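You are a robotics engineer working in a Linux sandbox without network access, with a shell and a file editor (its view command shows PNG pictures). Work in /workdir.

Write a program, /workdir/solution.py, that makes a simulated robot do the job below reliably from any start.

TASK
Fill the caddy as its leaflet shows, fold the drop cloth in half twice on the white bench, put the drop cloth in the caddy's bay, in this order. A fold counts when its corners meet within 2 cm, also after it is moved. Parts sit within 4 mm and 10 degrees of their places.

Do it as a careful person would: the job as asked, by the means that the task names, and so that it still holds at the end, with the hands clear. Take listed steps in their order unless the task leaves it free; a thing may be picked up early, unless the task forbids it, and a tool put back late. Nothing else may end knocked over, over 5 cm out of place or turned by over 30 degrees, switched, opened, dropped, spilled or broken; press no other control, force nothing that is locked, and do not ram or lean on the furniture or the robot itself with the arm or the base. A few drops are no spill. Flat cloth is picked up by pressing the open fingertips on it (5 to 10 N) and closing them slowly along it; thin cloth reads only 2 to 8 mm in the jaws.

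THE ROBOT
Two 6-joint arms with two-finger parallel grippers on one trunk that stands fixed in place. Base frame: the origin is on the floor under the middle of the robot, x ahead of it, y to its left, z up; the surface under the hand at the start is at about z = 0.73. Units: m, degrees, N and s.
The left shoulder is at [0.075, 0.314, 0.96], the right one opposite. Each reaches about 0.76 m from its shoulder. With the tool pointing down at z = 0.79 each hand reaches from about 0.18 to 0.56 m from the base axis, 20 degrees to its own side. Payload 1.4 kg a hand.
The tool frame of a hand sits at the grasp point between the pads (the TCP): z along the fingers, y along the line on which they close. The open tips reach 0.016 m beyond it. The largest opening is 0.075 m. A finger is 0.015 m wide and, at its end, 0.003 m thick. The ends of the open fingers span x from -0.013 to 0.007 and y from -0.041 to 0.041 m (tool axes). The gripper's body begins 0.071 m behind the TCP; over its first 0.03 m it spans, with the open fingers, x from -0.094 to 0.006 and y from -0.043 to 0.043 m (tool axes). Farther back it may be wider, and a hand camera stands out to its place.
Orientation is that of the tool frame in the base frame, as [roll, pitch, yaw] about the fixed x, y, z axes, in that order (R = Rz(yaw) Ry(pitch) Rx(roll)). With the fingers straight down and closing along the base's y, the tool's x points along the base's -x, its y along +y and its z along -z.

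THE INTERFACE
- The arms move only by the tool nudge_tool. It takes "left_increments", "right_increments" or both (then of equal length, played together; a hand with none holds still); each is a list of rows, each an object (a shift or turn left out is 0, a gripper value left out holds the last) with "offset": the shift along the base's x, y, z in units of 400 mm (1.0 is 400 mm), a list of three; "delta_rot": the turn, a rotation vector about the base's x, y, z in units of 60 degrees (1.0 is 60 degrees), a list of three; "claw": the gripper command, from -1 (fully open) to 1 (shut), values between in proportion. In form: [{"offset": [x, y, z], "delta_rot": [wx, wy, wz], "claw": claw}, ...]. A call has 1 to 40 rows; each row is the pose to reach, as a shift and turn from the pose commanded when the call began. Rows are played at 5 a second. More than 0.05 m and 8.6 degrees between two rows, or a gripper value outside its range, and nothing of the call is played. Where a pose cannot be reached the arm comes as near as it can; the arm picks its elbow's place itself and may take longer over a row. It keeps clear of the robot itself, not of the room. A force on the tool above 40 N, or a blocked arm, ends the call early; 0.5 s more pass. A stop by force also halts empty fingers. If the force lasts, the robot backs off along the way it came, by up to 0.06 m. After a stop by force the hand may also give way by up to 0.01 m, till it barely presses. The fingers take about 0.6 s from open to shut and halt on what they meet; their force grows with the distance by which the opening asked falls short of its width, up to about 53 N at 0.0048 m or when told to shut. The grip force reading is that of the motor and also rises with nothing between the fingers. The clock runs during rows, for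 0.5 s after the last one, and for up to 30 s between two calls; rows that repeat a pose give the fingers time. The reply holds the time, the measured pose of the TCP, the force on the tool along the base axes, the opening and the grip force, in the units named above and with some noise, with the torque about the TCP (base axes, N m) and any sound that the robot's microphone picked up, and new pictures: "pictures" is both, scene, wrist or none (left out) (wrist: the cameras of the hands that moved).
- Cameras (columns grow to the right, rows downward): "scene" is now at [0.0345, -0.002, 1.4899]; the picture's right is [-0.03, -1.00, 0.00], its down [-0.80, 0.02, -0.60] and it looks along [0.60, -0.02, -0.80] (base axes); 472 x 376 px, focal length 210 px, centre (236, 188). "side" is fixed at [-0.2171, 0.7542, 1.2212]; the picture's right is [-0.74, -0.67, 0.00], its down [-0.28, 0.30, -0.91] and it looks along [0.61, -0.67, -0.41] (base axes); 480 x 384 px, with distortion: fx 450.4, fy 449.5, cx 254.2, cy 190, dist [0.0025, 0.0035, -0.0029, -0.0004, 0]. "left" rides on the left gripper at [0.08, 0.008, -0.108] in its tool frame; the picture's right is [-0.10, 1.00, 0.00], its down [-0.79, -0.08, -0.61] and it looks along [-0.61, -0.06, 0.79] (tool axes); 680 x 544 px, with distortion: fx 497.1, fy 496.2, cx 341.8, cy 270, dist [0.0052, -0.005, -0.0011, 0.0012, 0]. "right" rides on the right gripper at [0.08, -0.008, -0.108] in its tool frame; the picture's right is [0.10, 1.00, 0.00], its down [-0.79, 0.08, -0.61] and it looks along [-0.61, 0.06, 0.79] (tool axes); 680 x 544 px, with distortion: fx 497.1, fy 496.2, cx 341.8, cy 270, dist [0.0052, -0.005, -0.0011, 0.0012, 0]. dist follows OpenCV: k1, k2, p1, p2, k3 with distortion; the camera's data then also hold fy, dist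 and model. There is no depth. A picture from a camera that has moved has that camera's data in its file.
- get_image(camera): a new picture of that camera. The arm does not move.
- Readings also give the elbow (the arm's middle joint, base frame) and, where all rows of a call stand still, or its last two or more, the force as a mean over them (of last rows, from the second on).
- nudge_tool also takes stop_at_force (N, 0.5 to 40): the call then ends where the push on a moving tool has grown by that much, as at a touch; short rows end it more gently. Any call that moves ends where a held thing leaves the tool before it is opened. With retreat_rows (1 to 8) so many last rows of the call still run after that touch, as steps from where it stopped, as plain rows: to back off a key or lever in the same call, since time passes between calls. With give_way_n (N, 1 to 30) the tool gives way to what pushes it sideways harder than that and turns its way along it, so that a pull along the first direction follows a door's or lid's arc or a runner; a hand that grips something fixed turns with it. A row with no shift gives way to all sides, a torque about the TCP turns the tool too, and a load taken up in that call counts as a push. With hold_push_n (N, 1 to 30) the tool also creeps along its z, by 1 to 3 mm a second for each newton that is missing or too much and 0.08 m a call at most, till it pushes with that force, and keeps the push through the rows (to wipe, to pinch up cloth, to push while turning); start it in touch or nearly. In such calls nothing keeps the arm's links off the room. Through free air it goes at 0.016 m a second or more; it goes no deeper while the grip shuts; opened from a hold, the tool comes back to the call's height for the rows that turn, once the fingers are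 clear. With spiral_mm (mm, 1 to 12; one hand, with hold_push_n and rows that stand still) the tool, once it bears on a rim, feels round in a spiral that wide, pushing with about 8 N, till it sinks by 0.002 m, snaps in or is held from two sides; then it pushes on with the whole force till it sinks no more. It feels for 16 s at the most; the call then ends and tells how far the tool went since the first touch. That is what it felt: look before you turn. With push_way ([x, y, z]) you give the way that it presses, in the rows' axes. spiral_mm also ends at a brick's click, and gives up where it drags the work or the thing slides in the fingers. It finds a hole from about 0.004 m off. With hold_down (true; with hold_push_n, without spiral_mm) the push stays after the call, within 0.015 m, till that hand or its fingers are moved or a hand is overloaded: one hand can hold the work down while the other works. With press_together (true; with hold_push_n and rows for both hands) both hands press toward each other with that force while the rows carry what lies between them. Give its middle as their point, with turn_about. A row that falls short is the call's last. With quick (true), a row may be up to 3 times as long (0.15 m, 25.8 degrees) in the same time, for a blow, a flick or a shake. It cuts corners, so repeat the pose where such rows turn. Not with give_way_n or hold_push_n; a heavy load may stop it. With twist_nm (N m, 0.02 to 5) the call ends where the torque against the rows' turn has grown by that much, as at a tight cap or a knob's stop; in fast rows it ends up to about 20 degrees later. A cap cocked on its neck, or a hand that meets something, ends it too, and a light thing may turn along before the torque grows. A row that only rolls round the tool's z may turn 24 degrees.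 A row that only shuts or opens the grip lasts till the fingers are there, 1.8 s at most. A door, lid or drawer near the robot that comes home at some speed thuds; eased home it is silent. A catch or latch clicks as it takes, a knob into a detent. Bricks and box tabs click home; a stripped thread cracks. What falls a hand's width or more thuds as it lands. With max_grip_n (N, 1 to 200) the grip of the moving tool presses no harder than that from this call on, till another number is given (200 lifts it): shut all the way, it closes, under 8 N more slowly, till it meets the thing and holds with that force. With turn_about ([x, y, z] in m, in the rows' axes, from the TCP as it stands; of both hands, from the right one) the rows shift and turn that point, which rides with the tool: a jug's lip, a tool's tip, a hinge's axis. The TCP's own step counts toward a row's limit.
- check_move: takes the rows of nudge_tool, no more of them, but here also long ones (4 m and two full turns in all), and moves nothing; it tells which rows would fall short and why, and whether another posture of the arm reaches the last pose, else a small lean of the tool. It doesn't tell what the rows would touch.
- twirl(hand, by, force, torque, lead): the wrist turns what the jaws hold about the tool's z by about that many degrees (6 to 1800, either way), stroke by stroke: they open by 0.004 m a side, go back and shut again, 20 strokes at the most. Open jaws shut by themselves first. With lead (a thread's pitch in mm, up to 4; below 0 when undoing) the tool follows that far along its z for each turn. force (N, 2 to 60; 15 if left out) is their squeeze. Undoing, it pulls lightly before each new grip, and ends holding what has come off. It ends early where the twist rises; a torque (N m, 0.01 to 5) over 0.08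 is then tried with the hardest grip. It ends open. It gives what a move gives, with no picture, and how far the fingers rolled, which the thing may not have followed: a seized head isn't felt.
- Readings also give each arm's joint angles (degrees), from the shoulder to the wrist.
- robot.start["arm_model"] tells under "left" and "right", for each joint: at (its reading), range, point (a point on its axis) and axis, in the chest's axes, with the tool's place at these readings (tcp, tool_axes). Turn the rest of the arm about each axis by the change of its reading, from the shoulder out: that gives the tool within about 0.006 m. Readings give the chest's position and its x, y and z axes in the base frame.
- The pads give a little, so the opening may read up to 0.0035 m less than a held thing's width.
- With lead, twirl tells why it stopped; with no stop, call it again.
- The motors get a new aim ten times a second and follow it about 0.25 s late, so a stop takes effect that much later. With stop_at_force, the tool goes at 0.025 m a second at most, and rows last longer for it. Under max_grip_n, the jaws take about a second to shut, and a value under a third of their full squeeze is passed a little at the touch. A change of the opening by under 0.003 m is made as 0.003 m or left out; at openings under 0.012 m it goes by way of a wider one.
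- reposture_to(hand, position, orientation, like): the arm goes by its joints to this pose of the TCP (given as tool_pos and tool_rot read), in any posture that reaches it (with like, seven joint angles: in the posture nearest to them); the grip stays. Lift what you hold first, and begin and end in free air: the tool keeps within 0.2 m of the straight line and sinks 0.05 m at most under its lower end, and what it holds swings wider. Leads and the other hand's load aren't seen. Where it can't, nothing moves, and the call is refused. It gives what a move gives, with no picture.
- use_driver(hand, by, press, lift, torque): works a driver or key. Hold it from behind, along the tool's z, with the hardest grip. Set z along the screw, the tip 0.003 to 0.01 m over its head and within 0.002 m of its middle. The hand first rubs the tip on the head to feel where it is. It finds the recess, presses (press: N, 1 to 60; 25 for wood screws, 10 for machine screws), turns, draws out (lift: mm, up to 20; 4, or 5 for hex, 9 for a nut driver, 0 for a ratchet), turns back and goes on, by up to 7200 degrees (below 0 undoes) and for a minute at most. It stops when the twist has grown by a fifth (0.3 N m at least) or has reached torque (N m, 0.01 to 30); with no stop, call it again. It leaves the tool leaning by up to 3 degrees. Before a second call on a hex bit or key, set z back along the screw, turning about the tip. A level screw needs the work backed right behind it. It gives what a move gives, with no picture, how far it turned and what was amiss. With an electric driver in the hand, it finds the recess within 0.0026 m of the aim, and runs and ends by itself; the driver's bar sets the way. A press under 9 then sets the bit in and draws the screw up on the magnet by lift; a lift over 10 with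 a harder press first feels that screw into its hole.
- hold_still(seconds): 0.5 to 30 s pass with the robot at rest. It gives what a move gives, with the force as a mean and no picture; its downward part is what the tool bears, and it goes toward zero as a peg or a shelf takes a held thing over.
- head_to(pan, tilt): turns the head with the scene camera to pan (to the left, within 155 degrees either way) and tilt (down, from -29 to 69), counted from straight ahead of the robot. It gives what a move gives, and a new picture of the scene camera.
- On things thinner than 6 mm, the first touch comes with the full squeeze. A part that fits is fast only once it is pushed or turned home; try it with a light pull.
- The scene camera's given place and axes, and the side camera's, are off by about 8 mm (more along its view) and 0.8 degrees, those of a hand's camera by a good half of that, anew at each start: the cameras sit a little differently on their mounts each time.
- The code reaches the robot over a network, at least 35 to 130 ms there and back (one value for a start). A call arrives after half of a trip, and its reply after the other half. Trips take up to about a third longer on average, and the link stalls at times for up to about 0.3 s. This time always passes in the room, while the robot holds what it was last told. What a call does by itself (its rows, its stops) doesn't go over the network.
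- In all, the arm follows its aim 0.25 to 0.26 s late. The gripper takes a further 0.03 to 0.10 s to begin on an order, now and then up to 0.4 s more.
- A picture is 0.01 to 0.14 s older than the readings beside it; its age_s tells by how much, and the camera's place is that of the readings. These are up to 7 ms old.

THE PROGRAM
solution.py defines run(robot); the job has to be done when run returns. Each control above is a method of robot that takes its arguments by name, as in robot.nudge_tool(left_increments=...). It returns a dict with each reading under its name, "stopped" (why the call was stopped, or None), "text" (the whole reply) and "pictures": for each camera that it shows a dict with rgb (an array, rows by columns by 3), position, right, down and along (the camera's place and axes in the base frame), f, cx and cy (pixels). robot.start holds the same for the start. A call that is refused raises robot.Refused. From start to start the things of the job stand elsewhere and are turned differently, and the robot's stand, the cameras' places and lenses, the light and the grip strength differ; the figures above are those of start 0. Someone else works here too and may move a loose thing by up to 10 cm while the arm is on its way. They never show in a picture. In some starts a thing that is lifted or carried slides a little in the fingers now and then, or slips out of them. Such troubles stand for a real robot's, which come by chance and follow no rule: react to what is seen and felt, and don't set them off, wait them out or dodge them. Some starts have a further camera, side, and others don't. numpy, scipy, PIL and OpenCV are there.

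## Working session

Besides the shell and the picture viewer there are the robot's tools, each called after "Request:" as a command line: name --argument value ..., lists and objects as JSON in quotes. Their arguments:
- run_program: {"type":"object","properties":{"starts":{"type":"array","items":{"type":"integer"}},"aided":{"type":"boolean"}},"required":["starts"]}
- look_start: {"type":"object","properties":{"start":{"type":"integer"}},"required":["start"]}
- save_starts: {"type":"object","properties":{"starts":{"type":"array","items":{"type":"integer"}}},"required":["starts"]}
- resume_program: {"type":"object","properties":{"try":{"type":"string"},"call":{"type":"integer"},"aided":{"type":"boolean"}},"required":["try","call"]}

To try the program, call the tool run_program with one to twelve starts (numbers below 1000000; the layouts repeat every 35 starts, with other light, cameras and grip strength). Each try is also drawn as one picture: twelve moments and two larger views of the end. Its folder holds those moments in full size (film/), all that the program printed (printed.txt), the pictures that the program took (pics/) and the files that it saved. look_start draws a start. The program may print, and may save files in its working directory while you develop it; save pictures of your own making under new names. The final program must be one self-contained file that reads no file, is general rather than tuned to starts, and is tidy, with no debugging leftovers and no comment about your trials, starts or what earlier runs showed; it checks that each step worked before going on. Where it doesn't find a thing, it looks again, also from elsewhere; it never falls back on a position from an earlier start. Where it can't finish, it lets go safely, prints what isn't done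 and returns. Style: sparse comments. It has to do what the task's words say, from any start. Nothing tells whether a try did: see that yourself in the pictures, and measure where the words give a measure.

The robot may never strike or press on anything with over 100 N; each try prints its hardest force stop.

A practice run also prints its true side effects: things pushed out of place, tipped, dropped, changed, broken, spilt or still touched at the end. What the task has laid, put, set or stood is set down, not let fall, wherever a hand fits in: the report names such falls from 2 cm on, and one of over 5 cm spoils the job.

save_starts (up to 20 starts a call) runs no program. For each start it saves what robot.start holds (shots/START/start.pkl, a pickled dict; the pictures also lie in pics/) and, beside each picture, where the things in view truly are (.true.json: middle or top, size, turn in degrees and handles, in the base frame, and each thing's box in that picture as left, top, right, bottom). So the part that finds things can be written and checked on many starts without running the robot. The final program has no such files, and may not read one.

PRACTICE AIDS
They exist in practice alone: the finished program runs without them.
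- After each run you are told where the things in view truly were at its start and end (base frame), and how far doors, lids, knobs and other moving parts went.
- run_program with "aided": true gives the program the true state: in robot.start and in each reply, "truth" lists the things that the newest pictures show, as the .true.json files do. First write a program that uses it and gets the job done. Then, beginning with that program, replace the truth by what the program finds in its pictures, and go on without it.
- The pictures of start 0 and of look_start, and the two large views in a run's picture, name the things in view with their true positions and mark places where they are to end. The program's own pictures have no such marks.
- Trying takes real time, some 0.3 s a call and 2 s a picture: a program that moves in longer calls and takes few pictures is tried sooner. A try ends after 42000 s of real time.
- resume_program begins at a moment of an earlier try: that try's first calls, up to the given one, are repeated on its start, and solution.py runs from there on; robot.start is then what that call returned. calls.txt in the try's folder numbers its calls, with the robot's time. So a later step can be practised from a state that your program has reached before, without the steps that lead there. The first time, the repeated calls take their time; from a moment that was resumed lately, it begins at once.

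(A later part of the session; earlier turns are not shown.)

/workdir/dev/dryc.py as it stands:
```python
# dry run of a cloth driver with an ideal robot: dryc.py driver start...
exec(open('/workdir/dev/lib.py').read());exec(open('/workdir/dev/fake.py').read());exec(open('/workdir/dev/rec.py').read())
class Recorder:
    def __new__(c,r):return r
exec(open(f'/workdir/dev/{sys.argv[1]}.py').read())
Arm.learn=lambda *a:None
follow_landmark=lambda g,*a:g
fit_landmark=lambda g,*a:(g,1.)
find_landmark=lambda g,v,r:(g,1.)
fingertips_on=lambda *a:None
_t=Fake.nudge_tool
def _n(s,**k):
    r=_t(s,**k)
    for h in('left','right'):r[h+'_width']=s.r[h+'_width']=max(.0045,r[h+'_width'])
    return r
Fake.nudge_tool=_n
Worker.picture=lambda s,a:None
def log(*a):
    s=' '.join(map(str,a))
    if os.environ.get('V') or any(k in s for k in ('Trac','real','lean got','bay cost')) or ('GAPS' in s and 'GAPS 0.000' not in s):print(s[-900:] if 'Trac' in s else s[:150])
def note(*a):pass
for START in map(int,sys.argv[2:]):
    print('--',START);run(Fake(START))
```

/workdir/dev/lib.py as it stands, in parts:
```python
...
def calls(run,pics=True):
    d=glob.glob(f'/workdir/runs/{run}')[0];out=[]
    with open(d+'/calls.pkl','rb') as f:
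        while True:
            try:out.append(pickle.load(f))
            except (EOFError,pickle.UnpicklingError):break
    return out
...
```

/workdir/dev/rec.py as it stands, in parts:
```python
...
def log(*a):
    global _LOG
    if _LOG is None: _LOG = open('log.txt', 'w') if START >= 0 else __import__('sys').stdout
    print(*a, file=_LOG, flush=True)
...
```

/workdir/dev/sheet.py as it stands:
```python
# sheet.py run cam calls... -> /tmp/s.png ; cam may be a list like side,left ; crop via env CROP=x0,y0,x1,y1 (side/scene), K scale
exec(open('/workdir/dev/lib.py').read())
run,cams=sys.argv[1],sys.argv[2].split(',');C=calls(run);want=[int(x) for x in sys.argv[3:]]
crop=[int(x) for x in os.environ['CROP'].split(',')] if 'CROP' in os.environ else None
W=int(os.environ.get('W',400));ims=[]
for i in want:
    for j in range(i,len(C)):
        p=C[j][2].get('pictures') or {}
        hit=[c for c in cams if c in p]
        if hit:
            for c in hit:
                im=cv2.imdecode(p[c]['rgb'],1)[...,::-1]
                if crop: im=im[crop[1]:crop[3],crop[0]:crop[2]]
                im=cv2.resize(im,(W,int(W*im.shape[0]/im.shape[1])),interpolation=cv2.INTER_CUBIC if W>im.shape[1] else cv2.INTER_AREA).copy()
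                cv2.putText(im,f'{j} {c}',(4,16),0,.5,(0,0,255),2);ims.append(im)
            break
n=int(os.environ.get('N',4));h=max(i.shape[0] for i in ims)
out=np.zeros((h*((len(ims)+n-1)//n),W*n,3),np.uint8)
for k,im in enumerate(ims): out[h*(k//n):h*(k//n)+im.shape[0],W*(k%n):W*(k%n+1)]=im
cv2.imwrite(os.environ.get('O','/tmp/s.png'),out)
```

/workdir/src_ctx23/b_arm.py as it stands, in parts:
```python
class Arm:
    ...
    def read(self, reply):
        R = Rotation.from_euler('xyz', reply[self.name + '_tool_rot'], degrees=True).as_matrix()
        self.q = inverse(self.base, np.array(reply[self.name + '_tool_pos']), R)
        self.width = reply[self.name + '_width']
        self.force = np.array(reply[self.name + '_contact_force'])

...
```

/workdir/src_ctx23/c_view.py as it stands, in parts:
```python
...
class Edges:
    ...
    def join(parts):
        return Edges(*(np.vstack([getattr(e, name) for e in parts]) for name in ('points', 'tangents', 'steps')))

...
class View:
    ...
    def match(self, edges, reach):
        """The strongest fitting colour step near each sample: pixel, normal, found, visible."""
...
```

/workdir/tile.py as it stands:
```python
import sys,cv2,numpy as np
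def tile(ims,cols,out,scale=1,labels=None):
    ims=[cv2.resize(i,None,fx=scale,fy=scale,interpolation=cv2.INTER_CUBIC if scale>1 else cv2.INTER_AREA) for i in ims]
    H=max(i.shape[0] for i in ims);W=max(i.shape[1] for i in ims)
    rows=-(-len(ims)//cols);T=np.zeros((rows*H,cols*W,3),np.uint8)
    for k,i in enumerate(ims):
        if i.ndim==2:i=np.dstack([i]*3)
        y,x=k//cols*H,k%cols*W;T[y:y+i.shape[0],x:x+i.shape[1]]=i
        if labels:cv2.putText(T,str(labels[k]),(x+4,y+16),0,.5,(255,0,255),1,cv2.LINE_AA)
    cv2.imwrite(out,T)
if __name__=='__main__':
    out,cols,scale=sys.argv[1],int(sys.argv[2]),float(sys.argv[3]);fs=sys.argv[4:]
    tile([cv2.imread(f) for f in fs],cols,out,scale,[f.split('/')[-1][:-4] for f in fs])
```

View /tmp/s16.png

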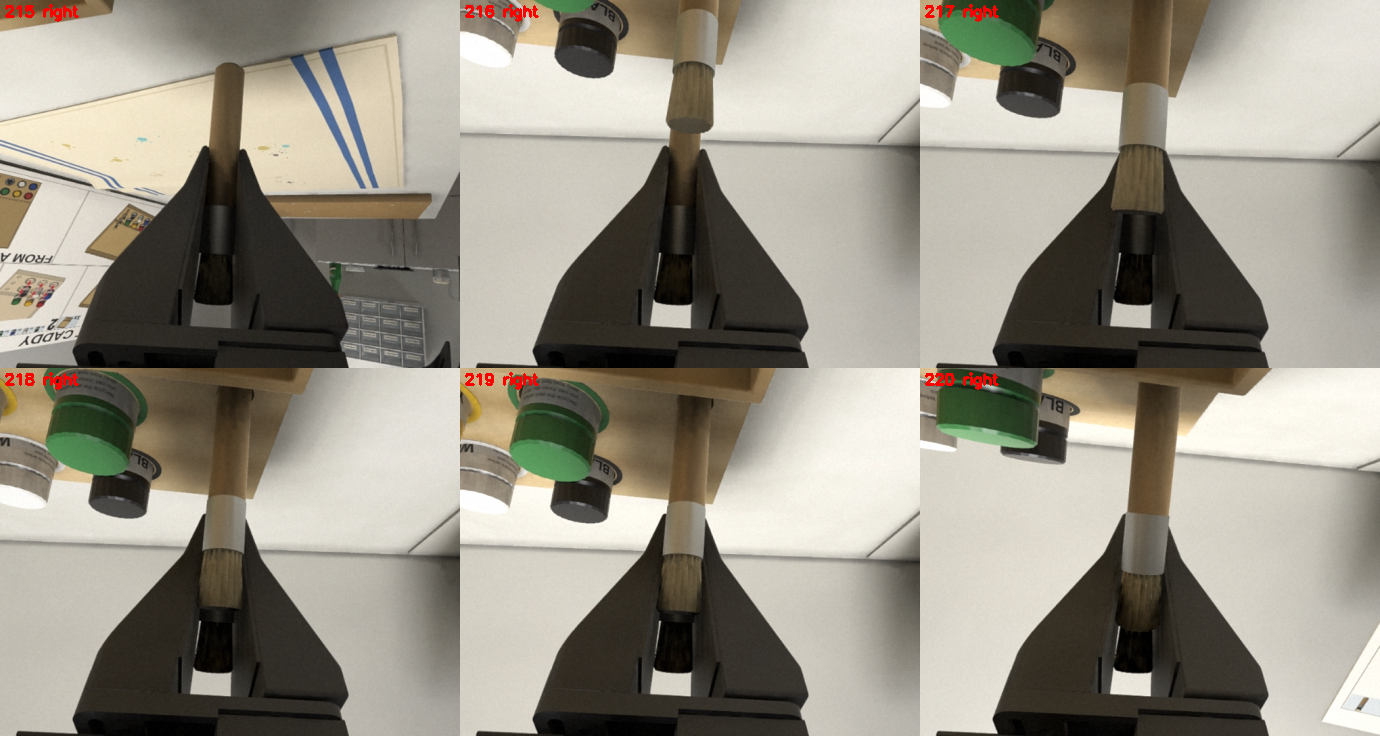

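View /tmp/s14.png

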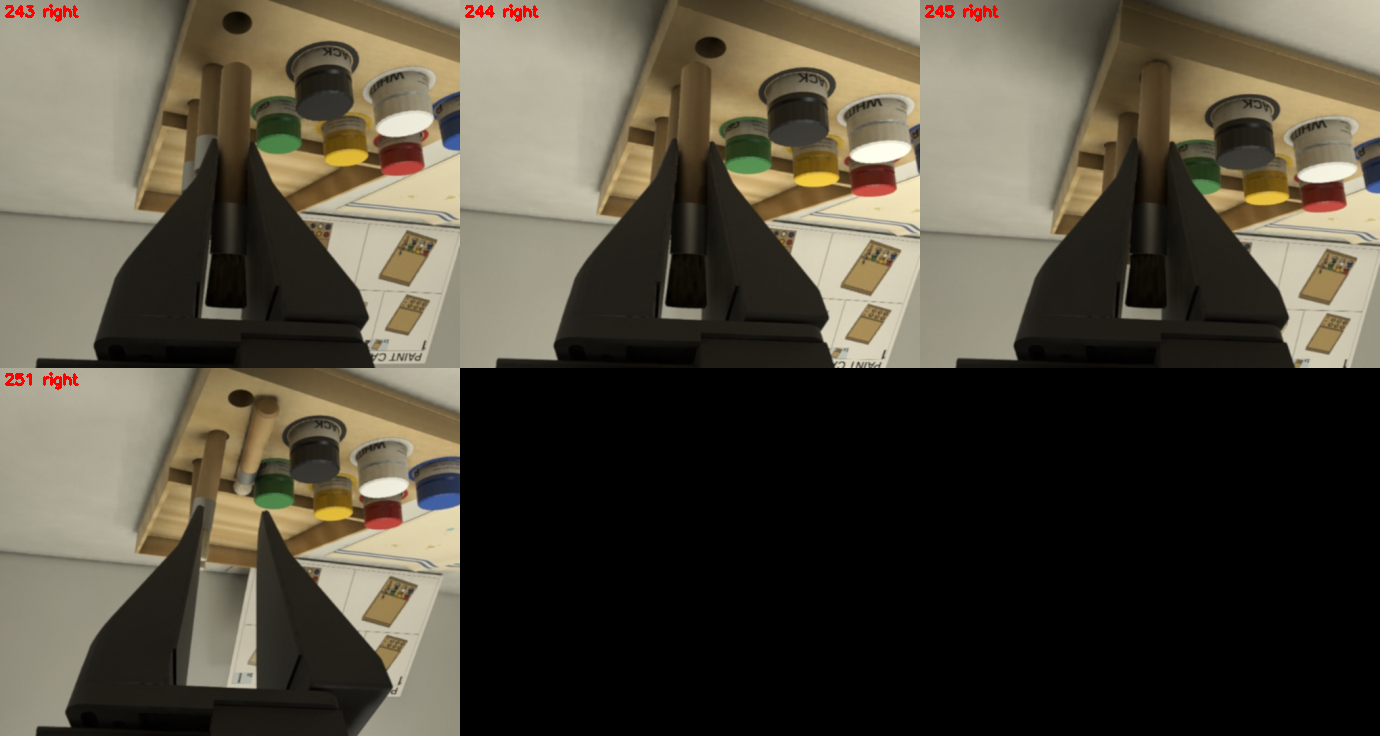

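```bash
cd /workdir && cat > /tmp/pu.py <<'E'
import glob,re
for f in sorted(glob.glob('runs/035_*/log.txt')):
    L=open(f).read().split('\n');cur=None
    out=[]
    for l in L:
        if l.startswith('FILLED'):break
        if l.startswith('TRY'):
            m=re.match(r'TRY (\w+) (\d) (\d+) r ([\d.]+).* at \[(.*?)\] (\w+)',l); cur=[m[1],m[2],m[4],' '.join(m[5].split()),m[6]];out.append(cur)
        elif l.startswith('   push') and cur is not None:
            m=re.match(r'   push ([-\d.]+) \[(.*)\]',l);v=[float(x) for x in m[2].split()];cur.append('%s/%.0f'%(m[1],(v[0]**2+v[1]**2)**.5))
        elif l.startswith('SEATED') and cur is not None: cur.append('S'+l.split(']')[2].split()[0])
    print(f.split('/')[1])
    print('  '+'\n  '.join(' '.join(c) for c in out if c[4]=='OUT' or len(c)>8 or any('/' in x and float(x.split('/')[1])>4 for x in c[5:]) or float([x for x in c[5:] if '/' in x][-1].split('/')[0])>3), len(out))
E
python /tmp/pu.py; sed '/^FILLED/,$d' runs/035_start18/log.txt | sed -n '/^MOVE yellow right/,$p' | grep -v "held scores" | cut -c1-170 | head -60
```

```text
035_start0
   5
035_start10
   9
035_start11
  1 0 0.28 -1.6 0.2 -1. OUT 10
035_start14
  white 0 0.28 -0.7 1. -1.7 OUT
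  2 0 0.28 -0.7 3.5 -4.4 IN 13.6/2 10.4/9 8.4/14 S0.13 S0.12 S0.12 S0.05 10
035_start16
  red 0 0.55 -0.3 -0.2 -1.3 OUT
  1 0 0.58 3.6 1.8 2.1 OUT 9
035_start17
   9
035_start18
  yellow 2 0.49 -0.3 2.9 -5.2 IN 12.6/3 11.4/11
  yellow 5 0.49 -2.6 3.7 -7.5 IN 11.5/5 10.6/8 10.4/11 S0.06 S0.17 S0.17 S0.15 3
035_start4
   8
035_start6
   9
035_start9
   9
MOVE yellow right pitch 30 worth 0.030 [ 0.5794 -0.3208  0.736 ] t 161
46 hover right p [ 0.3086 -0.0325  0.8197] pitch 30.5 F [ 4.1  3.2 -2.4] w 0.0519 g 0.1 stop None
   notice yellow [ 0.3298 -0.0043  0.7525] [0.02 0.01 1.  ] 0.48 0.25
   grasp miss [ 1.1  0.5 -0.5] True
49 gripped right p [ 0.3295 -0.0049  0.7771] pitch 30.5 F [ 1.2  0.2 -0.7] w 0.0291 g 24.3 stop None
50 lifted right p [ 0.3292 -0.0055  0.798 ] pitch 30.1 F [ 1.5 -0.7 -4.4] w 0.0291 g 24.4 stop None
   held [22.7  0.6 40. ] 31.6 moved [-0.4  0.6 -0.4] 0.32
51 over right p [ 0.5762 -0.3236  0.8298] pitch 31.2 F [-7.9  2.8 -0.8] w 0.0291 g 24.2 stop None
   held [22.7  0.4 39.9] 31.4 moved [-0.  -0.2 -0.1] 0.29
   seat [ 0.4  2.2 -0.1]
   held [22.1 -0.  47. ] 38.6 moved [-0.6 -0.4  7. ] 0.32
   aim h 1.9 wrist [6.8 0.6] tilt 7.6 lag [[-0.16, 1.4], [-0.47, 0.98], [0.25, 0.67]]
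   held [22.3 -0.3 49. ] 41.9 moved [ 0.2 -0.3  2. ] 0.25
   aim h -3.2 wrist [ 2.7 -5.8] tilt 4.6 lag [[-0.29, 1.48], [-0.19, 0.87], [0.32, 0.69]]
   held [21.9 -0.5 48.2] 39.7 moved [-0.4 -0.1 -0.9] 0.28
   aim h 5.0 wrist [ 2.9 -5.5] tilt 2.9 lag [[-0.29, 1.48], [-0.19, 0.87], [0.32, 0.69]]
   held [22.2 -0.3 46.8] 38.6 moved [ 0.3  0.1 -1.4] 0.30
   aim h 6.8 wrist [-2.6 -0.6] tilt 2.1 lag [[-0.29, 1.48], [-0.22, 0.85], [0.21, 0.78]]
   held [21.7 -0.4 48.7] 39.9 moved [-0.5 -0.1  1.9] 0.29
   aim h 4.7 wrist [ 3.  -0.6] tilt 3.2 lag [[-0.29, 1.48], [-0.16, 0.81], [0.24, 0.77]]
   held [21.1 -0.2 53.9] 44.9 moved [-0.6  0.2  5.2] 0.23
   aim h -1.5 wrist [ 8.1 -2.9] tilt 8.2 lag [[-0.29, 1.48], [0.05, 0.91], [0.25, 0.76]]
   held [21.9 -0.4 49.1] 41.0 moved [ 0.8 -0.2 -4.8] 0.30
   aim h 8.9 wrist [2.7 0.2] tilt 3.8 lag [[-0.29, 1.48], [0.05, 0.91], [0.25, 0.76]]
   held [22.3 -0.5 47.7] 40.1 moved [ 0.3 -0.1 -1.5] 0.29
   aim h 11.4 wrist [-4.  1.] tilt 3.0 lag [[-0.29, 1.48], [-0.09, 0.84], [0.25, 0.76]]
   held [20.9 -0.5 49.5] 38.8 moved [-1.4  0.   1.8] 0.28
   aim h 9.5 wrist [ 2.8 -0.9] tilt 2.6 lag [[-0.29, 1.48], [0.01, 0.78], [0.31, 0.8]]
   held [21.6 -0.9 51.7] 43.4 moved [ 0.7 -0.4  2.2] 0.28
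   aim h 6.7 wrist [ 4.8 -0.9] tilt 6.8 lag [[-0.29, 1.48], [0.19, 0.83], [0.31, 0.81]]
   held [21.2 -0.6 52.2] 42.5 moved [-0.5  0.2  0.5] 0.27
   aim h 6.3 wrist [ 5.4 -1.6] tilt 5.9 lag [[-0.29, 1.48], [0.19, 0.83], [0.31, 0.81]]
   held [22.2 -0.5 47.4] 39.4 moved [ 1.   0.1 -4.8] 0.29
   aim h 10.1 wrist [-7.9  0.3] tilt 3.6 lag [[-0.32, 1.5], [-0.02, 0.91], [0.33, 0.81]]
   held [20.9 -0.7 49.5] 38.9 moved [-1.3 -0.2  2.1] 0.27
   aim h 8.6 wrist [1.8 1.4] tilt 1.0 lag [[-0.31, 1.5], [-0.13, 0.86], [0.34, 0.81]]
   held [21.8 -1.1 51.8] 44.9 moved [ 0.9 -0.4  2.3] 0.24
   aim h 5.9 wrist [0.8 0.2] tilt 5.2 lag [[-0.31, 1.5], [-0.21, 0.82], [0.3, 0.79]]
   held [22.1 -0.8 47.3] 38.8 moved [ 0.3  0.3 -4.5] 0.29
   aim h 10.0 wrist [-4.3 -0. ] tilt 6.3 lag [[-0.36, 1.53], [-0.36, 0.9], [0.33, 0.8]]
   held [21.4 -0.8 52.5] 44.3 moved [-0.6  0.   5.2] 0.27
   aim h 6.3 wrist [ 4.9 -0.3] tilt 5.6 lag [[-0.24, 1.58], [-0.35, 0.9], [0.28, 0.82]]
   held [21.8 -0.6 47.8] 39.3 moved [ 0.4  0.2 -4.7] 0.30
   aim h 10.7 wrist [-8.1  1.8] tilt 6.0 lag [[-0.23, 1.58], [-0.3, 0.88], [0.31, 0.84]]
   held [20.7 -0.6 50. ] 38.9 moved [-1.2 -0.   2.2] 0.26
   aim h 6.9 wrist [3.9 0.1] tilt 0.8 lag [[-0.31, 1.54], [-0.31, 0.88], [0.24, 0.88]]
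   held [21.1 -0.6 52.9] 43.8 moved [0.5 0.  2.9] 0.24
   aim h 3.7 wrist [ 4.6 -0.8] tilt 4.7 lag [[-0.31, 1.54], [-0.15, 0.93], [0.24, 0.88]]
   held [21.8 -0.2 48. ] 39.5 moved [ 0.7  0.4 -4.9] 0.27
   aim h 9.2 wrist [-4.1  2.4] tilt 1.1 lag [[-0.31, 1.54], [-0.09, 0.96], [0.23, 0.88]]
   held [21.2 -0.5 54.3] 46.4 moved [-0.6 -0.3  6.2] 0.22
   aim h 1.7 wrist [ 2.7 -1.1] tilt 7.5 lag [[-0.31, 1.54], [-0.09, 0.96], [0.23, 0.88]]
   held [21.5 -0.2 50.8] 42.8 moved [ 0.3  0.3 -3.5] 0.27
   aim h 9.0 wrist [-4.5 -1.1] tilt 4.0 lag [[-0.29, 1.53], [0.04, 0.89], [0.24, 0.88]]
   held [21.9 -0.5 49.5] 41.7 moved [ 0.4 -0.3 -1.3] 0.29
   aim h 12.5 wrist [-3.6  3.6] tilt 2.3 lag [[-0.15, 1.61], [0.2, 0.97], [0.29, 0.85]]
   held [21.8 -0.4 48.9] 40.6 moved [-0.1  0.1 -0.6] 0.27
   aim h 7.3 wrist [-3.5  1. ] tilt 3.5 lag [[-0.21, 1.58], [-0.0, 1.09], [0.34, 0.88]]
   held [20.6 -0.2 55. ] 45.7 moved [-1.2  0.2  6.1] 0.25
   aim h -0.1 wrist [ 4.4 -4.7] tilt 2.7 lag [[-0.21, 1.58], [-0.33, 1.19], [0.31, 0.87]]
```

```bash
cd /workdir && OMP_NUM_THREADS=1 W=460 N=3 python dev/sheet.py 035_start18 right 51 52 53 54 55 57; sed -n '52,70p' runs/035_start18/calls.txt | cut -c1-250; python - <<'E'
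exec(open('/workdir/dev/lib.py').read())
C=calls('035_start18')
for i in range(50,62):
    r=C[i][2];print(i,C[i][0],r['right_tool_pos'],r['right_tool_rot'],r['right_contact_force'],r['stopped'],[t for t in r['text'].split('\n') if 'sound' in t or 'reach' in t][:1], r['right_joint angles'])
E
```

```text
52 184.2 s nudge_tool
53 186.6 s nudge_tool
54 188.4 s nudge_tool
55 190.3 s nudge_tool
56 191.9 s nudge_tool
57 193.5 s nudge_tool
58 195.4 s nudge_tool
59 197.1 s nudge_tool
60 198.8 s nudge_tool
61 200.4 s nudge_tool
62 203.1 s nudge_tool
63 205.2 s nudge_tool
64 206.8 s nudge_tool
65 209.0 s nudge_tool
66 211.2 s nudge_tool
67 213.4 s nudge_tool
68 215.6 s nudge_tool
69 217.1 s nudge_tool
70 218.8 s nudge_tool
50 nudge_tool [0.328, 0.0023, 0.8129] [177.4, 35.1, -133.7] [1.5, -0.7, -4.4] None [] [47.6, 21.4, 0.0, 125.1, -1.6, 88.1, 1.0]
51 nudge_tool [0.5811, -0.333, 0.8424] [-176.9, 34.8, -141.3] [-7.9, 2.8, -0.8] None [] [-7.6, 43.4, 0.0, 79.5, 29.4, 68.0, -39.8]
52 nudge_tool [0.5869, -0.3294, 0.8209] [-175.9, 35.5, -140.2] [0.4, 0.1, 2.5] None [] [-7.1, 45.6, 0.0, 81.1, 24.4, 68.0, -39.9]
53 nudge_tool [0.5755, -0.3318, 0.8202] [-176.9, 42.2, -139.8] [7.7, -0.6, -1.9] None [] [-9.6, 41.6, 0.0, 91.2, 14.5, 61.5, -40.0]
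54 nudge_tool [0.5778, -0.3315, 0.8278] [-176.0, 42.8, -139.2] [3.0, -0.7, -3.7] None [] [-9.5, 40.7, 0.0, 91.2, 14.5, 61.5, -40.0]
55 nudge_tool [0.5748, -0.334, 0.8243] [-176.0, 41.5, -139.8] [0.3, 0.2, -1.3] None [] [-9.5, 40.8, 0.0, 91.3, 15.1, 62.7, -40.0]
56 nudge_tool [0.5774, -0.335, 0.8254] [-175.1, 41.8, -139.3] [1.1, -0.7, -0.5] None [] [-9.4, 40.8, 0.0, 91.3, 14.4, 63.0, -40.0]
57 nudge_tool [0.5769, -0.3353, 0.825] [-175.1, 41.6, -139.4] [0.5, 0.2, -1.3] None [] [-9.4, 40.8, 0.0, 91.3, 14.6, 63.1, -40.0]
58 nudge_tool [0.579, -0.3346, 0.8319] [-174.4, 42.1, -138.8] [4.8, -0.9, -2.5] None [] [-9.3, 40.1, 0.0, 91.2, 14.7, 63.0, -40.0]
59 nudge_tool [0.5742, -0.3338, 0.8289] [-175.7, 41.3, -139.7] [-2.2, 1.0, -1.3] None [] [-9.4, 40.2, 0.0, 91.2, 15.7, 63.0, -40.0]
60 nudge_tool [0.5778, -0.334, 0.8305] [-174.7, 42.0, -139.0] [1.5, -0.1, -1.5] None [] [-9.3, 40.2, 0.0, 91.2, 14.8, 63.0, -40.0]
61 nudge_tool [0.5777, -0.3344, 0.8304] [-174.6, 41.8, -139.0] [3.4, 0.8, -1.3] None [] [-9.3, 40.2, 0.0, 91.2, 14.8, 63.2, -40.0]
```

View /tmp/s.png

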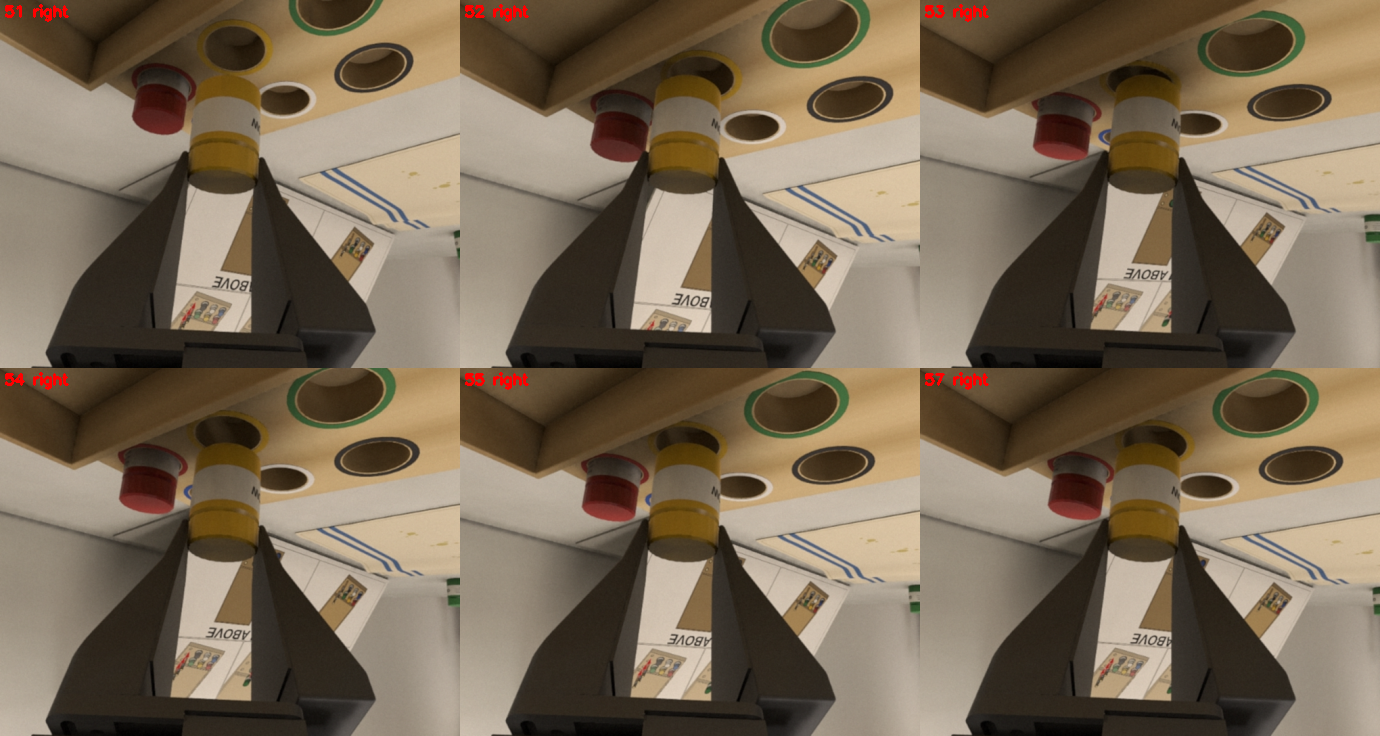

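```bash
cd /workdir; rm -rf src_ctx24; cp -r src src_ctx24; cat src/c_view.py | sed -n 1,193p; grep -n "def fit_camera" -A22 src/d_marks.py; grep -n "class Caddy" -A45 src/d_marks.py
```

```text
# ------------------------------------------------------------------ vision

# Outline of a finger in the hand camera's view: x, y beyond the pad's face, z (tool axes).
FINGER = np.array([[6.6, 23.6, -52], [6.6, 7.55, -13.6], [6.5, 2.7, 14.3], [5.9, 0, 13.7],
                   [-4.4, 0, 13.7], [-17, 0, -0.4], [-56.6, 2.7, -43.9]]) / 1000


def finger_outlines(width):
    return [(FINGER + [0, width / 2, 0]) * [1, side, 1] for side in (1, -1)]


class Edges:
    """Contour samples: points, tangents, and the colour step from left to right of each (zero for any step)."""

    def __init__(self, points, tangents, step):
        self.points = np.reshape(points, (-1, 3))
        self.tangents = np.broadcast_to(tangents, self.points.shape)
        self.steps = np.broadcast_to(np.asarray(step, float), self.points.shape)

    @staticmethod
    def join(parts):
        return Edges(*(np.vstack([getattr(e, name) for e in parts]) for name in ('points', 'tangents', 'steps')))

    @staticmethod
    def line(a, b, count, step):
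        a, b = np.array(a, float), np.array(b, float)
        return Edges(a + np.outer((np.arange(count) + 1) / (count + 1), b - a), unit(b - a), step)

    @staticmethod
    def circle(centre, radius, count, step):
        a = np.arange(count) * 2 * pi / count
        return Edges(centre + radius * level(a), level(a + pi / 2), step)

    def moved(self, p, R):
        return Edges(self.points @ R.T + p, self.tangents @ R.T, self.steps)

    def __getitem__(self, index):
        return Edges(self.points[index], self.tangents[index], self.steps[index])


class View:
    """An undistorted picture with the pose of its camera."""

    def __init__(self, picture, arm=None, q=None):
        self.focal = np.array([picture['f'], picture.get('fy', picture['f'])])
        self.centre = np.array([picture['cx'], picture['cy']], float)
        lens = np.vstack([np.c_[np.diag(self.focal), self.centre], [0, 0, 1]])
        rgb = cv2.undistort(np.asarray(picture['rgb']), lens, np.array(picture.get('dist', np.zeros(5)), float))[:440]
        self.image = cv2.GaussianBlur(rgb.astype(np.float32), (0, 0), 0.7)
        self.hidden = np.ones(rgb.shape[:2], np.uint8)
        self.hidden[4:-4, 4:-4] = 0
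        self.p, self.R = np.array(picture['position'], float), camera_axes(picture)
        self.arm, self.blurs = arm, {}
        if arm:
            self.q, self.width, self.play = arm.q if q is None else q, arm.width, np.zeros(6)
            self.place()

    def tool(self):
        return self.arm.pose(self.q + self.play)

    def place(self):
        p, R = self.tool()
        self.p, self.R = p + R @ self.arm.eye[0], R @ self.arm.eye[1]

    def hide_gripper(self):
        p, R = self.tool()
        self.hidden[430:] = 1
        for outline in finger_outlines(self.width):
            uv = self.project(np.vstack([outline, outline[0] - [0.04, 0, 0]]) @ R.T + p)
            polygon = [uv.round().astype(np.int32)]
            cv2.fillPoly(self.hidden, polygon, 1)
            cv2.polylines(self.hidden, polygon, True, 1, 7)
        return self

    def without(self, parts):
        """The same view with these parts masked."""
        view = copy(self)
        view.hidden = self.hidden.copy()
        for part in parts:
            ring = (part.radius + 0.001) * level(np.arange(16) * pi / 8) @ frame_along(part.axis, unit(part.axis + NORTH + 0.3)).T
            points = np.vstack([ring + part.along(s) for s in (part.sunk, part.length)])
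            if ((points - self.p) @ self.R[:, 2]).min() > 0.02:
                cv2.fillConvexPoly(view.hidden, cv2.convexHull(self.project(points).round().astype(np.int32)), 1)
        return view

    def project(self, points):
        c = (points - self.p) @ self.R
        return c[..., :2] / np.maximum(c[..., 2:], 1e-3) * self.focal + self.centre

    def ray(self, uv):
        xy = (np.asarray(uv) - self.centre) / self.focal
        return np.concatenate([xy, np.ones_like(xy[..., :1])], -1) @ self.R.T

    def on_plane(self, uv, z):
        ray = self.ray(uv)
        return self.p + ray * (z - self.p[2]) / np.minimum(ray[..., 2:], -1e-3)

    def sample(self, uv, image=None):
        """Picture values at pixel positions, and whether these can be seen."""
        at = np.clip(uv, -9, 9999).astype(np.float32).reshape(-1, uv.shape[-2], 2)
        values = cv2.remap(self.image if image is None else image, at, None, cv2.INTER_LINEAR)
        seen = cv2.remap(self.hidden, at, None, cv2.INTER_NEAREST, borderValue=1) == 0
        return values.reshape(uv.shape[:-1] + values.shape[2:]), seen.reshape(uv.shape[:-1])

    def normals(self, edges):
        uv = self.project(edges.points)
        along = unit(self.project(edges.points + 1e-4 * edges.tangents) - uv)
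        return uv, along[:, ::-1] * [-1, 1]

    def match(self, edges, reach):
        """The strongest fitting colour step near each sample: pixel, normal, found, visible."""
        uv, normal = self.normals(edges)
        s = np.arange(-reach - 1.5, reach + 1.6, 0.5)
        colours, seen = self.sample(uv[:, None] + normal[:, None] * s[:, None])
        change = (colours[:, 4:] - colours[:, :-4]) * (seen[:, 4:] & seen[:, :-4])[..., None]
        size = norm(edges.steps, axis=1)[:, None]
        slope = np.where(size > 0, np.einsum('nsc,nc->ns', change, unit(edges.steps)), norm(change, axis=2))
        s, size = s[2:-2], np.where(size > 0, size, 50)
        peaks = (slope[:, 1:-1] >= slope[:, :-2]) & (slope[:, 1:-1] > slope[:, 2:])
        merit = np.minimum(slope, 0.3 * size) * (1 - 0.5 * (s / s[-1]) ** 2) + 0.05 * slope
        k = 1 + (merit[:, 1:-1] * peaks).argmax(1)
        i = np.arange(len(k))
        a, b, c = slope[i, k - 1], slope[i, k], slope[i, k + 1]
        offset = s[k] + 0.25 * np.clip((a - c) / np.minimum(a - 2 * b + c, -1e-6), -2, 2)
        visible = seen[:, seen.shape[1] // 2]
        found = visible & peaks[i, k - 1] & (b > np.maximum(0.1 * size[:, 0], 2.5)) & seen[i, k] & seen[i, k + 4]
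        return uv + normal * offset[:, None], normal, found, visible

    def misfit(self, points, pixels, normal):
        """Distances from matched edges in pixels, and their gradients by the points."""
        c = (points - self.p) @ self.R
        scaled = normal * self.focal / c[:, 2:]
        gradient = np.c_[scaled, -(scaled * c[:, :2]).sum(1) / c[:, 2]] @ self.R.T
        return ((self.project(points) - pixels) * normal).sum(1), gradient

    def contrast(self, uv, normal, steps, gap):
        """How well each colour step shows between two points gap pixels to either side; 0 where hidden."""
        if gap not in self.blurs:
            self.blurs[gap] = cv2.GaussianBlur(self.image, (0, 0), gap / 2).round().astype(np.uint8)
        (a, left), (b, right) = (self.sample(uv + side * gap * normal, self.blurs[gap]) for side in (-1, 1))
        weights = (steps / (0.5 * (steps ** 2).sum(-1, keepdims=True))).astype(np.float32)
        return np.clip(np.einsum('...c,...c', b - a.astype(np.float32), weights), -0.5, 1) * (left & right)

    def support(self, edges, shifts, gap):
        """How many samples of the contour show when it is shifted in space."""
        return self.contrast(self.project(edges.points + shifts[:, None]), self.normals(edges)[1], edges.steps, gap).sum(1)


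def grid(reach, step):
    """Level offsets on a square grid."""
    x = np.arange(-int(reach / step), int(reach / step) + 1) * step
    return np.stack([*np.meshgrid(x, x), np.zeros((len(x), len(x)))], -1).reshape(-1, 3)


def twist_jacobian(points, gradient, centre):
    """Derivatives by a turn about centre and by a shift of the points."""
    return np.c_[np.cross(points - centre, gradient), gradient]


def robust_step(residual, jacobian, scale, state, spread):
    """One Gauss-Newton step with Cauchy weights and a Gaussian prior round zero."""
    weight = 1 / (1 + (residual / scale) ** 2) / (2 * scale) ** 2
    normal = jacobian.T @ (jacobian * weight[:, None]) + np.diag(1 / spread ** 2)
    return -np.linalg.solve(normal, jacobian.T @ (weight * residual) + state / spread ** 2)


def fit_camera(view, edges, reaches, turn_spread, shift_spread):
    """Move the camera till the edges fit. Gives the numbers of fitting and of visible samples."""
    state, spread = np.zeros(6), np.repeat([turn_spread, shift_spread], 3)
    for reach in reaches:
        pixels, normal, found, visible = view.match(edges, reach)
        for _ in range(3):
            residual, gradient = view.misfit(edges.points[found], pixels[found], normal[found])
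            step = robust_step(residual, -twist_jacobian(edges.points[found], gradient, view.p), reach / 4, state, spread)
            state += step
            view.R, view.p = turn(step[:3]) @ view.R, view.p + step[3:]
    return (np.abs(residual) < 1).sum(), visible.sum()


def calibrate_eye(arm, pictures):
    """Find the hand camera's mount from the outline of the open fingers."""
    view = View(pictures[0])
    view.image = np.sort([View(picture).image for picture in pictures], 0)[-2]
    view.p, view.R = arm.eye
    parts = []
    for side, outline in zip((1, -1), finger_outlines(arm.width)):
        parts += [Edges.line(a, b, count, [50 * side] * 3) for a, b, count in zip(outline, outline[1:], (14, 8, 3, 4, 8, 12))]
    fitting, visible = fit_camera(view, Edges.join(parts), (30, 20, 12, 8, 5, 3, 2, 2), 0.007, 0.005)
    if fitting > 0.6 * visible:
        arm.eye = view.p, view.R
    return fitting > 0.6 * visible
57:class Caddy(Landmark):
58-    TOP, RIM, FLOOR = 0.024, 0.036, 0.006
59-    HOLES = {colour: (-0.075 + 0.052 * (i % 3), -0.107 - 0.052 * (i // 3), 0.024) for i, colour in enumerate(PAINTS)}
60-    HOLES.update({i: (0.083, -0.095 - 0.038 * i, 0.024) for i in range(3)})
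61-
62-    def holes(self):
63-        return Edges.join([Edges.circle(hole, 0.01935, 48, WOOD - PAINTS[name]) if name in PAINTS else
64-                           Edges.circle(hole, 0.007, 24, WOOD - SHADE) for name, hole in self.HOLES.items()])
65-
66-    def rims(self, eye):
67-        """The upper edges of the block and of the bay's walls."""
68-        loops = [[(x, y, z) for x, y in ((-w, b), (-w, a), (w, a), (w, b), (-w, b))] for w, a, b, z in
69-                 ((0.104, -0.188, -0.078, self.TOP), (0.105, -0.078, 0.188, self.RIM), (0.1, -0.073, 0.183, self.RIM))]
70-        loops[0] = loops[0][:5 if eye[1] < -0.078 else 4]
71-        return Edges.join([Edges.line(a, b, int(norm(np.subtract(a, b)) / 0.006), 0) for loop in loops for a, b in zip(loop, loop[1:])])
72-
73-    def shape(self, eye):
74-        parts = [Edges.circle(hole, 0.01935, 20, WOOD - PAINTS[name]) if name in PAINTS else
75-                 Edges.circle(hole, 0.007, 8, WOOD - SHADE) for name, hole in self.HOLES.items()]
76-        block = box_outline(eye, (-0.104, -0.188, 0), (0.104, -0.078, self.TOP), WHITE - 0.85 * WOOD)
77-        bay = box_outline(eye, (-0.105, -0.078, 0), (0.105, 0.188, self.RIM), WHITE - 0.85 * WOOD)
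78-        return Edges.join(parts + block[:2] + block[3:] + bay[1:])
79-
80-
81-class Board(Landmark):
82-    TOP, BLOCKS = 0.012, (-0.052, 0, 0.052)
83-
84-    def shape(self, eye):
85-        parts = box_outline(eye, (-0.075, -0.145, 0), (0.075, 0.145, self.TOP), WHITE - BROWN, 0.01)
86-        for x in self.BLOCKS:
87-            parts += box_outline(eye, (x - 0.015, 0.0905, 0.03), (x + 0.015, 0.1205, 0.03), (-30, -28, -20), 0.009)
88-        return Edges.join(parts)
89-
90-
91-class Sheet(Landmark):
92-    """The cloth while it lies open."""
93-    HALF, STRIPES = np.array([0.1995, 0.1472]), [(0.0276, 0.034), (0.0416, 0.048)]
94-    SPOTS = [(-109.3, -24.4, 3.1, TEAL), (-93, -3.6, 2.6, GREY), (-89, -24.7, 5.2, OCHRE), (-73.5, 102.3, 3, GREY),
95-             (-59.4, -2.5, 5.7, GREY), (-21.6, 6.9, 4.8, TEAL), (6.7, -75.2, 4.4, TEAL), (82.5, -29.8, 5.4, OCHRE), (96.7, -83.4, 4.4, OCHRE)]
96-
97-    def spots(self, count=9, origin=0.0015 * UP):
98-        """The paint spots printed on the cloth."""
99-        return Edges.join([Edges.circle(np.array([x, y, 0]) / 1000 + origin, radius / 1000, 12, CREAM - paint)
100-                           for x, y, radius, paint in self.SPOTS[:count]])
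101-
102-    def lines(self, eye):
```

```bash
cd /workdir && cat dev/z1.py dev/report.py; cat dev/dc.sh; sed -n 1,60p dev/dry3.py
```

```text
LIMIT = 1900
class Logged(Helper):
    def get_bearings(s):
        s.first_truth = dict(s.robot.truth); super().get_bearings(); dump_state(s); gauge_on(s)
        for a in s.arms: log(a.name, 'tilt', a.tilt, 'shift', a.shift, 'offsets', np.degrees(a.offsets))
    def fill(s):
        try: super().fill()
        except Exception as e:
            if isinstance(e, TimeoutError): raise
            log(traceback.format_exc()); print('FILL', repr(e)); s.retire()
        log('FILLED real %.0f sim %.0f' % (time.time() - s.t0, s.reply['time']), len(s.world.done)); dump_state(s, 'filled')
def run(robot):
    w = Logged(Recorder(robot)); w.t0 = time.time(); todo = [1, 2, 3, 4]
    try: w.work(todo)
    except Exception as e: log(traceback.format_exc()); print(todo, repr(e))
    try: w.retire()
    except Exception: log(traceback.format_exc()); print('ERR retire')
    log('real %.0f sim %.0f' % (time.time() - w.t0, w.reply['time']))
ints = lambda a: str((1000 * np.asarray(a)).round().astype(int).tolist()).replace(' ', '')
tenths = lambda a: str((1000 * np.asarray(a)).round(1).tolist()).replace(' ', '')
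def spread(c): return round(1000 * max(norm(p - q) for p in c for q in c))
def true_corners(w, cams=None):
    "corners in the program's frame, or None without aid"
    if not w.robot.truth or isinstance(w.robot, Fake): return None
    for c in cams or (('side',) if 'side' in w.robot.start['pictures'] else ('scene',)):
        w.robot.get_image(camera=c)
    return w.mine(np.array(w.robot.truth['drop cloth']['own_corners']))
def report(w, tag, *a):
    t = '%d t%.0f' % (w.robot.n, w.reply['time'])
    if tag == 'over':
        log('  ', t, 'over', [tenths((present(h)[0] - s) @ np.c_[level(x[0]), level(x[0] + pi / 2), UP]) for h, (s, x) in a[0].items()])
        if len(a[0]) == 1 and w.robot.truth and not isinstance(w.robot, Fake): w.robot.get_image(camera=next(iter(a[0])).name)
        return
    if tag == 'set':
        h, mark, seen, spot = a
        return log('   >>', t, 'set', h.name[0], 'seen', None if seen is None else tenths(seen - spot), 'read', tenths(mark.local(present(h)[0]) - spot), 'F %.0f w %.1f' % (h.force[2], 1000 * h.width))
    if tag in ('led', 'bench', 'again', 'pinched') and w.robot.truth and not isinstance(w.robot, Fake): w.robot.get_image(camera='left')
    if tag == 'carried' and a[0] in (8, 12) and len(a[1]) == 2:
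        (pl, al), (pr, ar) = present(w.left), present(w.right); u = unit(at_height(pr - pl, 0)); v = np.cross(UP, u); v *= np.sign(v @ (a[1][w.left][0][12] - a[1][w.left][0][8]))
        log('   STATE', a[0], np.r_[1000 * norm(pl - pr), 1000 * (pl - pr)[2], np.degrees([wrap(al[0] - bearing(u)), al[1:] @ u[:2], -al[1:] @ v[:2], wrap(ar[0] - bearing(-u)), -ar[1:] @ u[:2], -ar[1:] @ v[:2]])].round().astype(int).tolist())
    if tag == 'carried' and a[0] not in (3, 11, 12): return
    if tag == 'located' and w.robot.truth and not isinstance(w.robot, Fake): c = w.mine(np.array(w.robot.truth['drop cloth']['own_corners']))
    else: c = true_corners(w)
    widths = 'w ' + tenths([h.width for h in w.arms])
    if tag == 'located': w.mark = a[0]; widths = '%s %s share %.2f' % (type(a[0]).__name__, a[0].place, a[1])
    if c is None: return log('   >>', t, tag, widths)
    if tag == 'located':
        loc = w.mark.local(c); kind = type(w.mark)
        if kind is Sheet: loc -= np.array([[-1, 1, 0], [-1, -1, 0], [1, -1, 0], [1, 1, 0]]) * [*Sheet.HALF, 0]
        if kind is Half: loc -= np.array([[0, 1, 0], [0, -1, 0], [0, -1, 0], [0, 1, 0]]) * [*Sheet.HALF, 0]
        log('   >>', t, tag, widths, tenths(loc[:, :2]), spread(c) if kind is Quarter else 'xo,e ' + tenths((loc[3] - loc[0] + loc[2] - loc[1])[:2] / 2) if kind is Half else ''); w.before = c
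    elif tag in ('pinched', 'led'):
        log('   >>', t, tag, widths, 'moved', ints((c - w.before) @ w.mark.frame[1][:, :2])); w.before = c
    elif tag == 'corners':
        log('   >>', t, tag, a[0], widths, spread(c), ints((c - present(w.right)[0]) @ w.right.pose()[1])); w.robot.get_image(camera='right')
    elif tag == 'bay':
        log('   >>', t, 'BAY', spread(c), ints(w.world.caddy.local(c) - [0, .055, 0]))
    else:
        log('   >>', t, tag, a[0] if a else '', widths, spread(c), ints(c - c.mean(0)), 'z', ints(c[:, 2].min() - BENCH))
def gauge_on(w):
    if not w.robot.truth: return
    oc = np.array(w.first_truth['drop cloth']['own_corners']); true = Sheet([*oc.mean(0)[:2], bearing(oc[3] + oc[2] - oc[0] - oc[1])]); sh = Sheet(w.world.sheet.place)
    w.mine = lambda p: sh.world(true.local(np.array(p)))
#!/bin/bash
# dc.sh driver : dry run of a cloth driver on ten starts
cd /workdir; export OMP_NUM_THREADS=1
timeout 550 python dev/dryc.py $1 ${A:-1 2 3 7 10 19} > /tmp/a.txt 2>&1 & timeout 550 python dev/dryc.py $1 ${B:-5 8 12 13 15 16} > /tmp/b.txt 2>&1; wait
cat /tmp/a.txt /tmp/b.txt | grep -v "${HIDE:-GAPS 0.00[0-3]}" | grep -v '^ *File\|^ *[~^]\|^Trace\|^$' | grep -v 'GAPS sidle 0.0[2-9]\|GAPS sidle 0.[1-9]' | sed 's/np.int64//g' | tr -s ' ' | tr '\n' ';' | sed 's/--/\n--/g; s/GAPS //g'
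# dry run of a fill driver with an ideal robot and blind vision: dry3.py driver start...
exec(open('/workdir/dev/lib.py').read());exec(open('/workdir/dev/fake.py').read());exec(open('/workdir/dev/rec.py').read());exec(open(f'/workdir/dev/{sys.argv[1]}.py').read())
Arm.learn=lambda *a:None
def log(*a):
    if os.environ.get('V') or str(a[0])[:4] in ('MOVE','TRY','Trac','real','NOPL','TROU'):print(*a)
def note(*a):pass
Fake.floor=lambda *a:0
def pic(self,arm):
    v=copy(V0);v.arm=arm;v.q=arm.q;v.play=np.zeros(6);v.width=arm.width;v.place();return v
V0=saved(3)[1][0];Worker.picture=pic
def find_seat(h,v,W):return W.seat(h.name)
def find_held(held,p):return copy(held),1
Filler.notice=lambda *a:True
def recheck(self,part,pics):
    part=copy(part);part.score=.3;return part
Filler.recheck=recheck
Filler.glance=lambda self,arm:type('T',(),{'view':self.picture(arm)})
adv=Filler.advance;cur=[0]
def advance(self,n):
    cur[0]=n
    for a in self.arms:a.lag[:]=[0,1e-5]
    return adv(self,n)
Filler.advance=advance;g=Fake.nudge_tool
def nudge(self,**k):
    r=g(self,**k)
    for h in ('left','right'):
        if r[h+'_width']<.004:r[h+'_width']=.028 if cur[0] in PAINTS else .013
    return r
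Fake.nudge_tool=nudge
for START in map(int,sys.argv[2:]):
    print('--',START);run(Fake(START))
```

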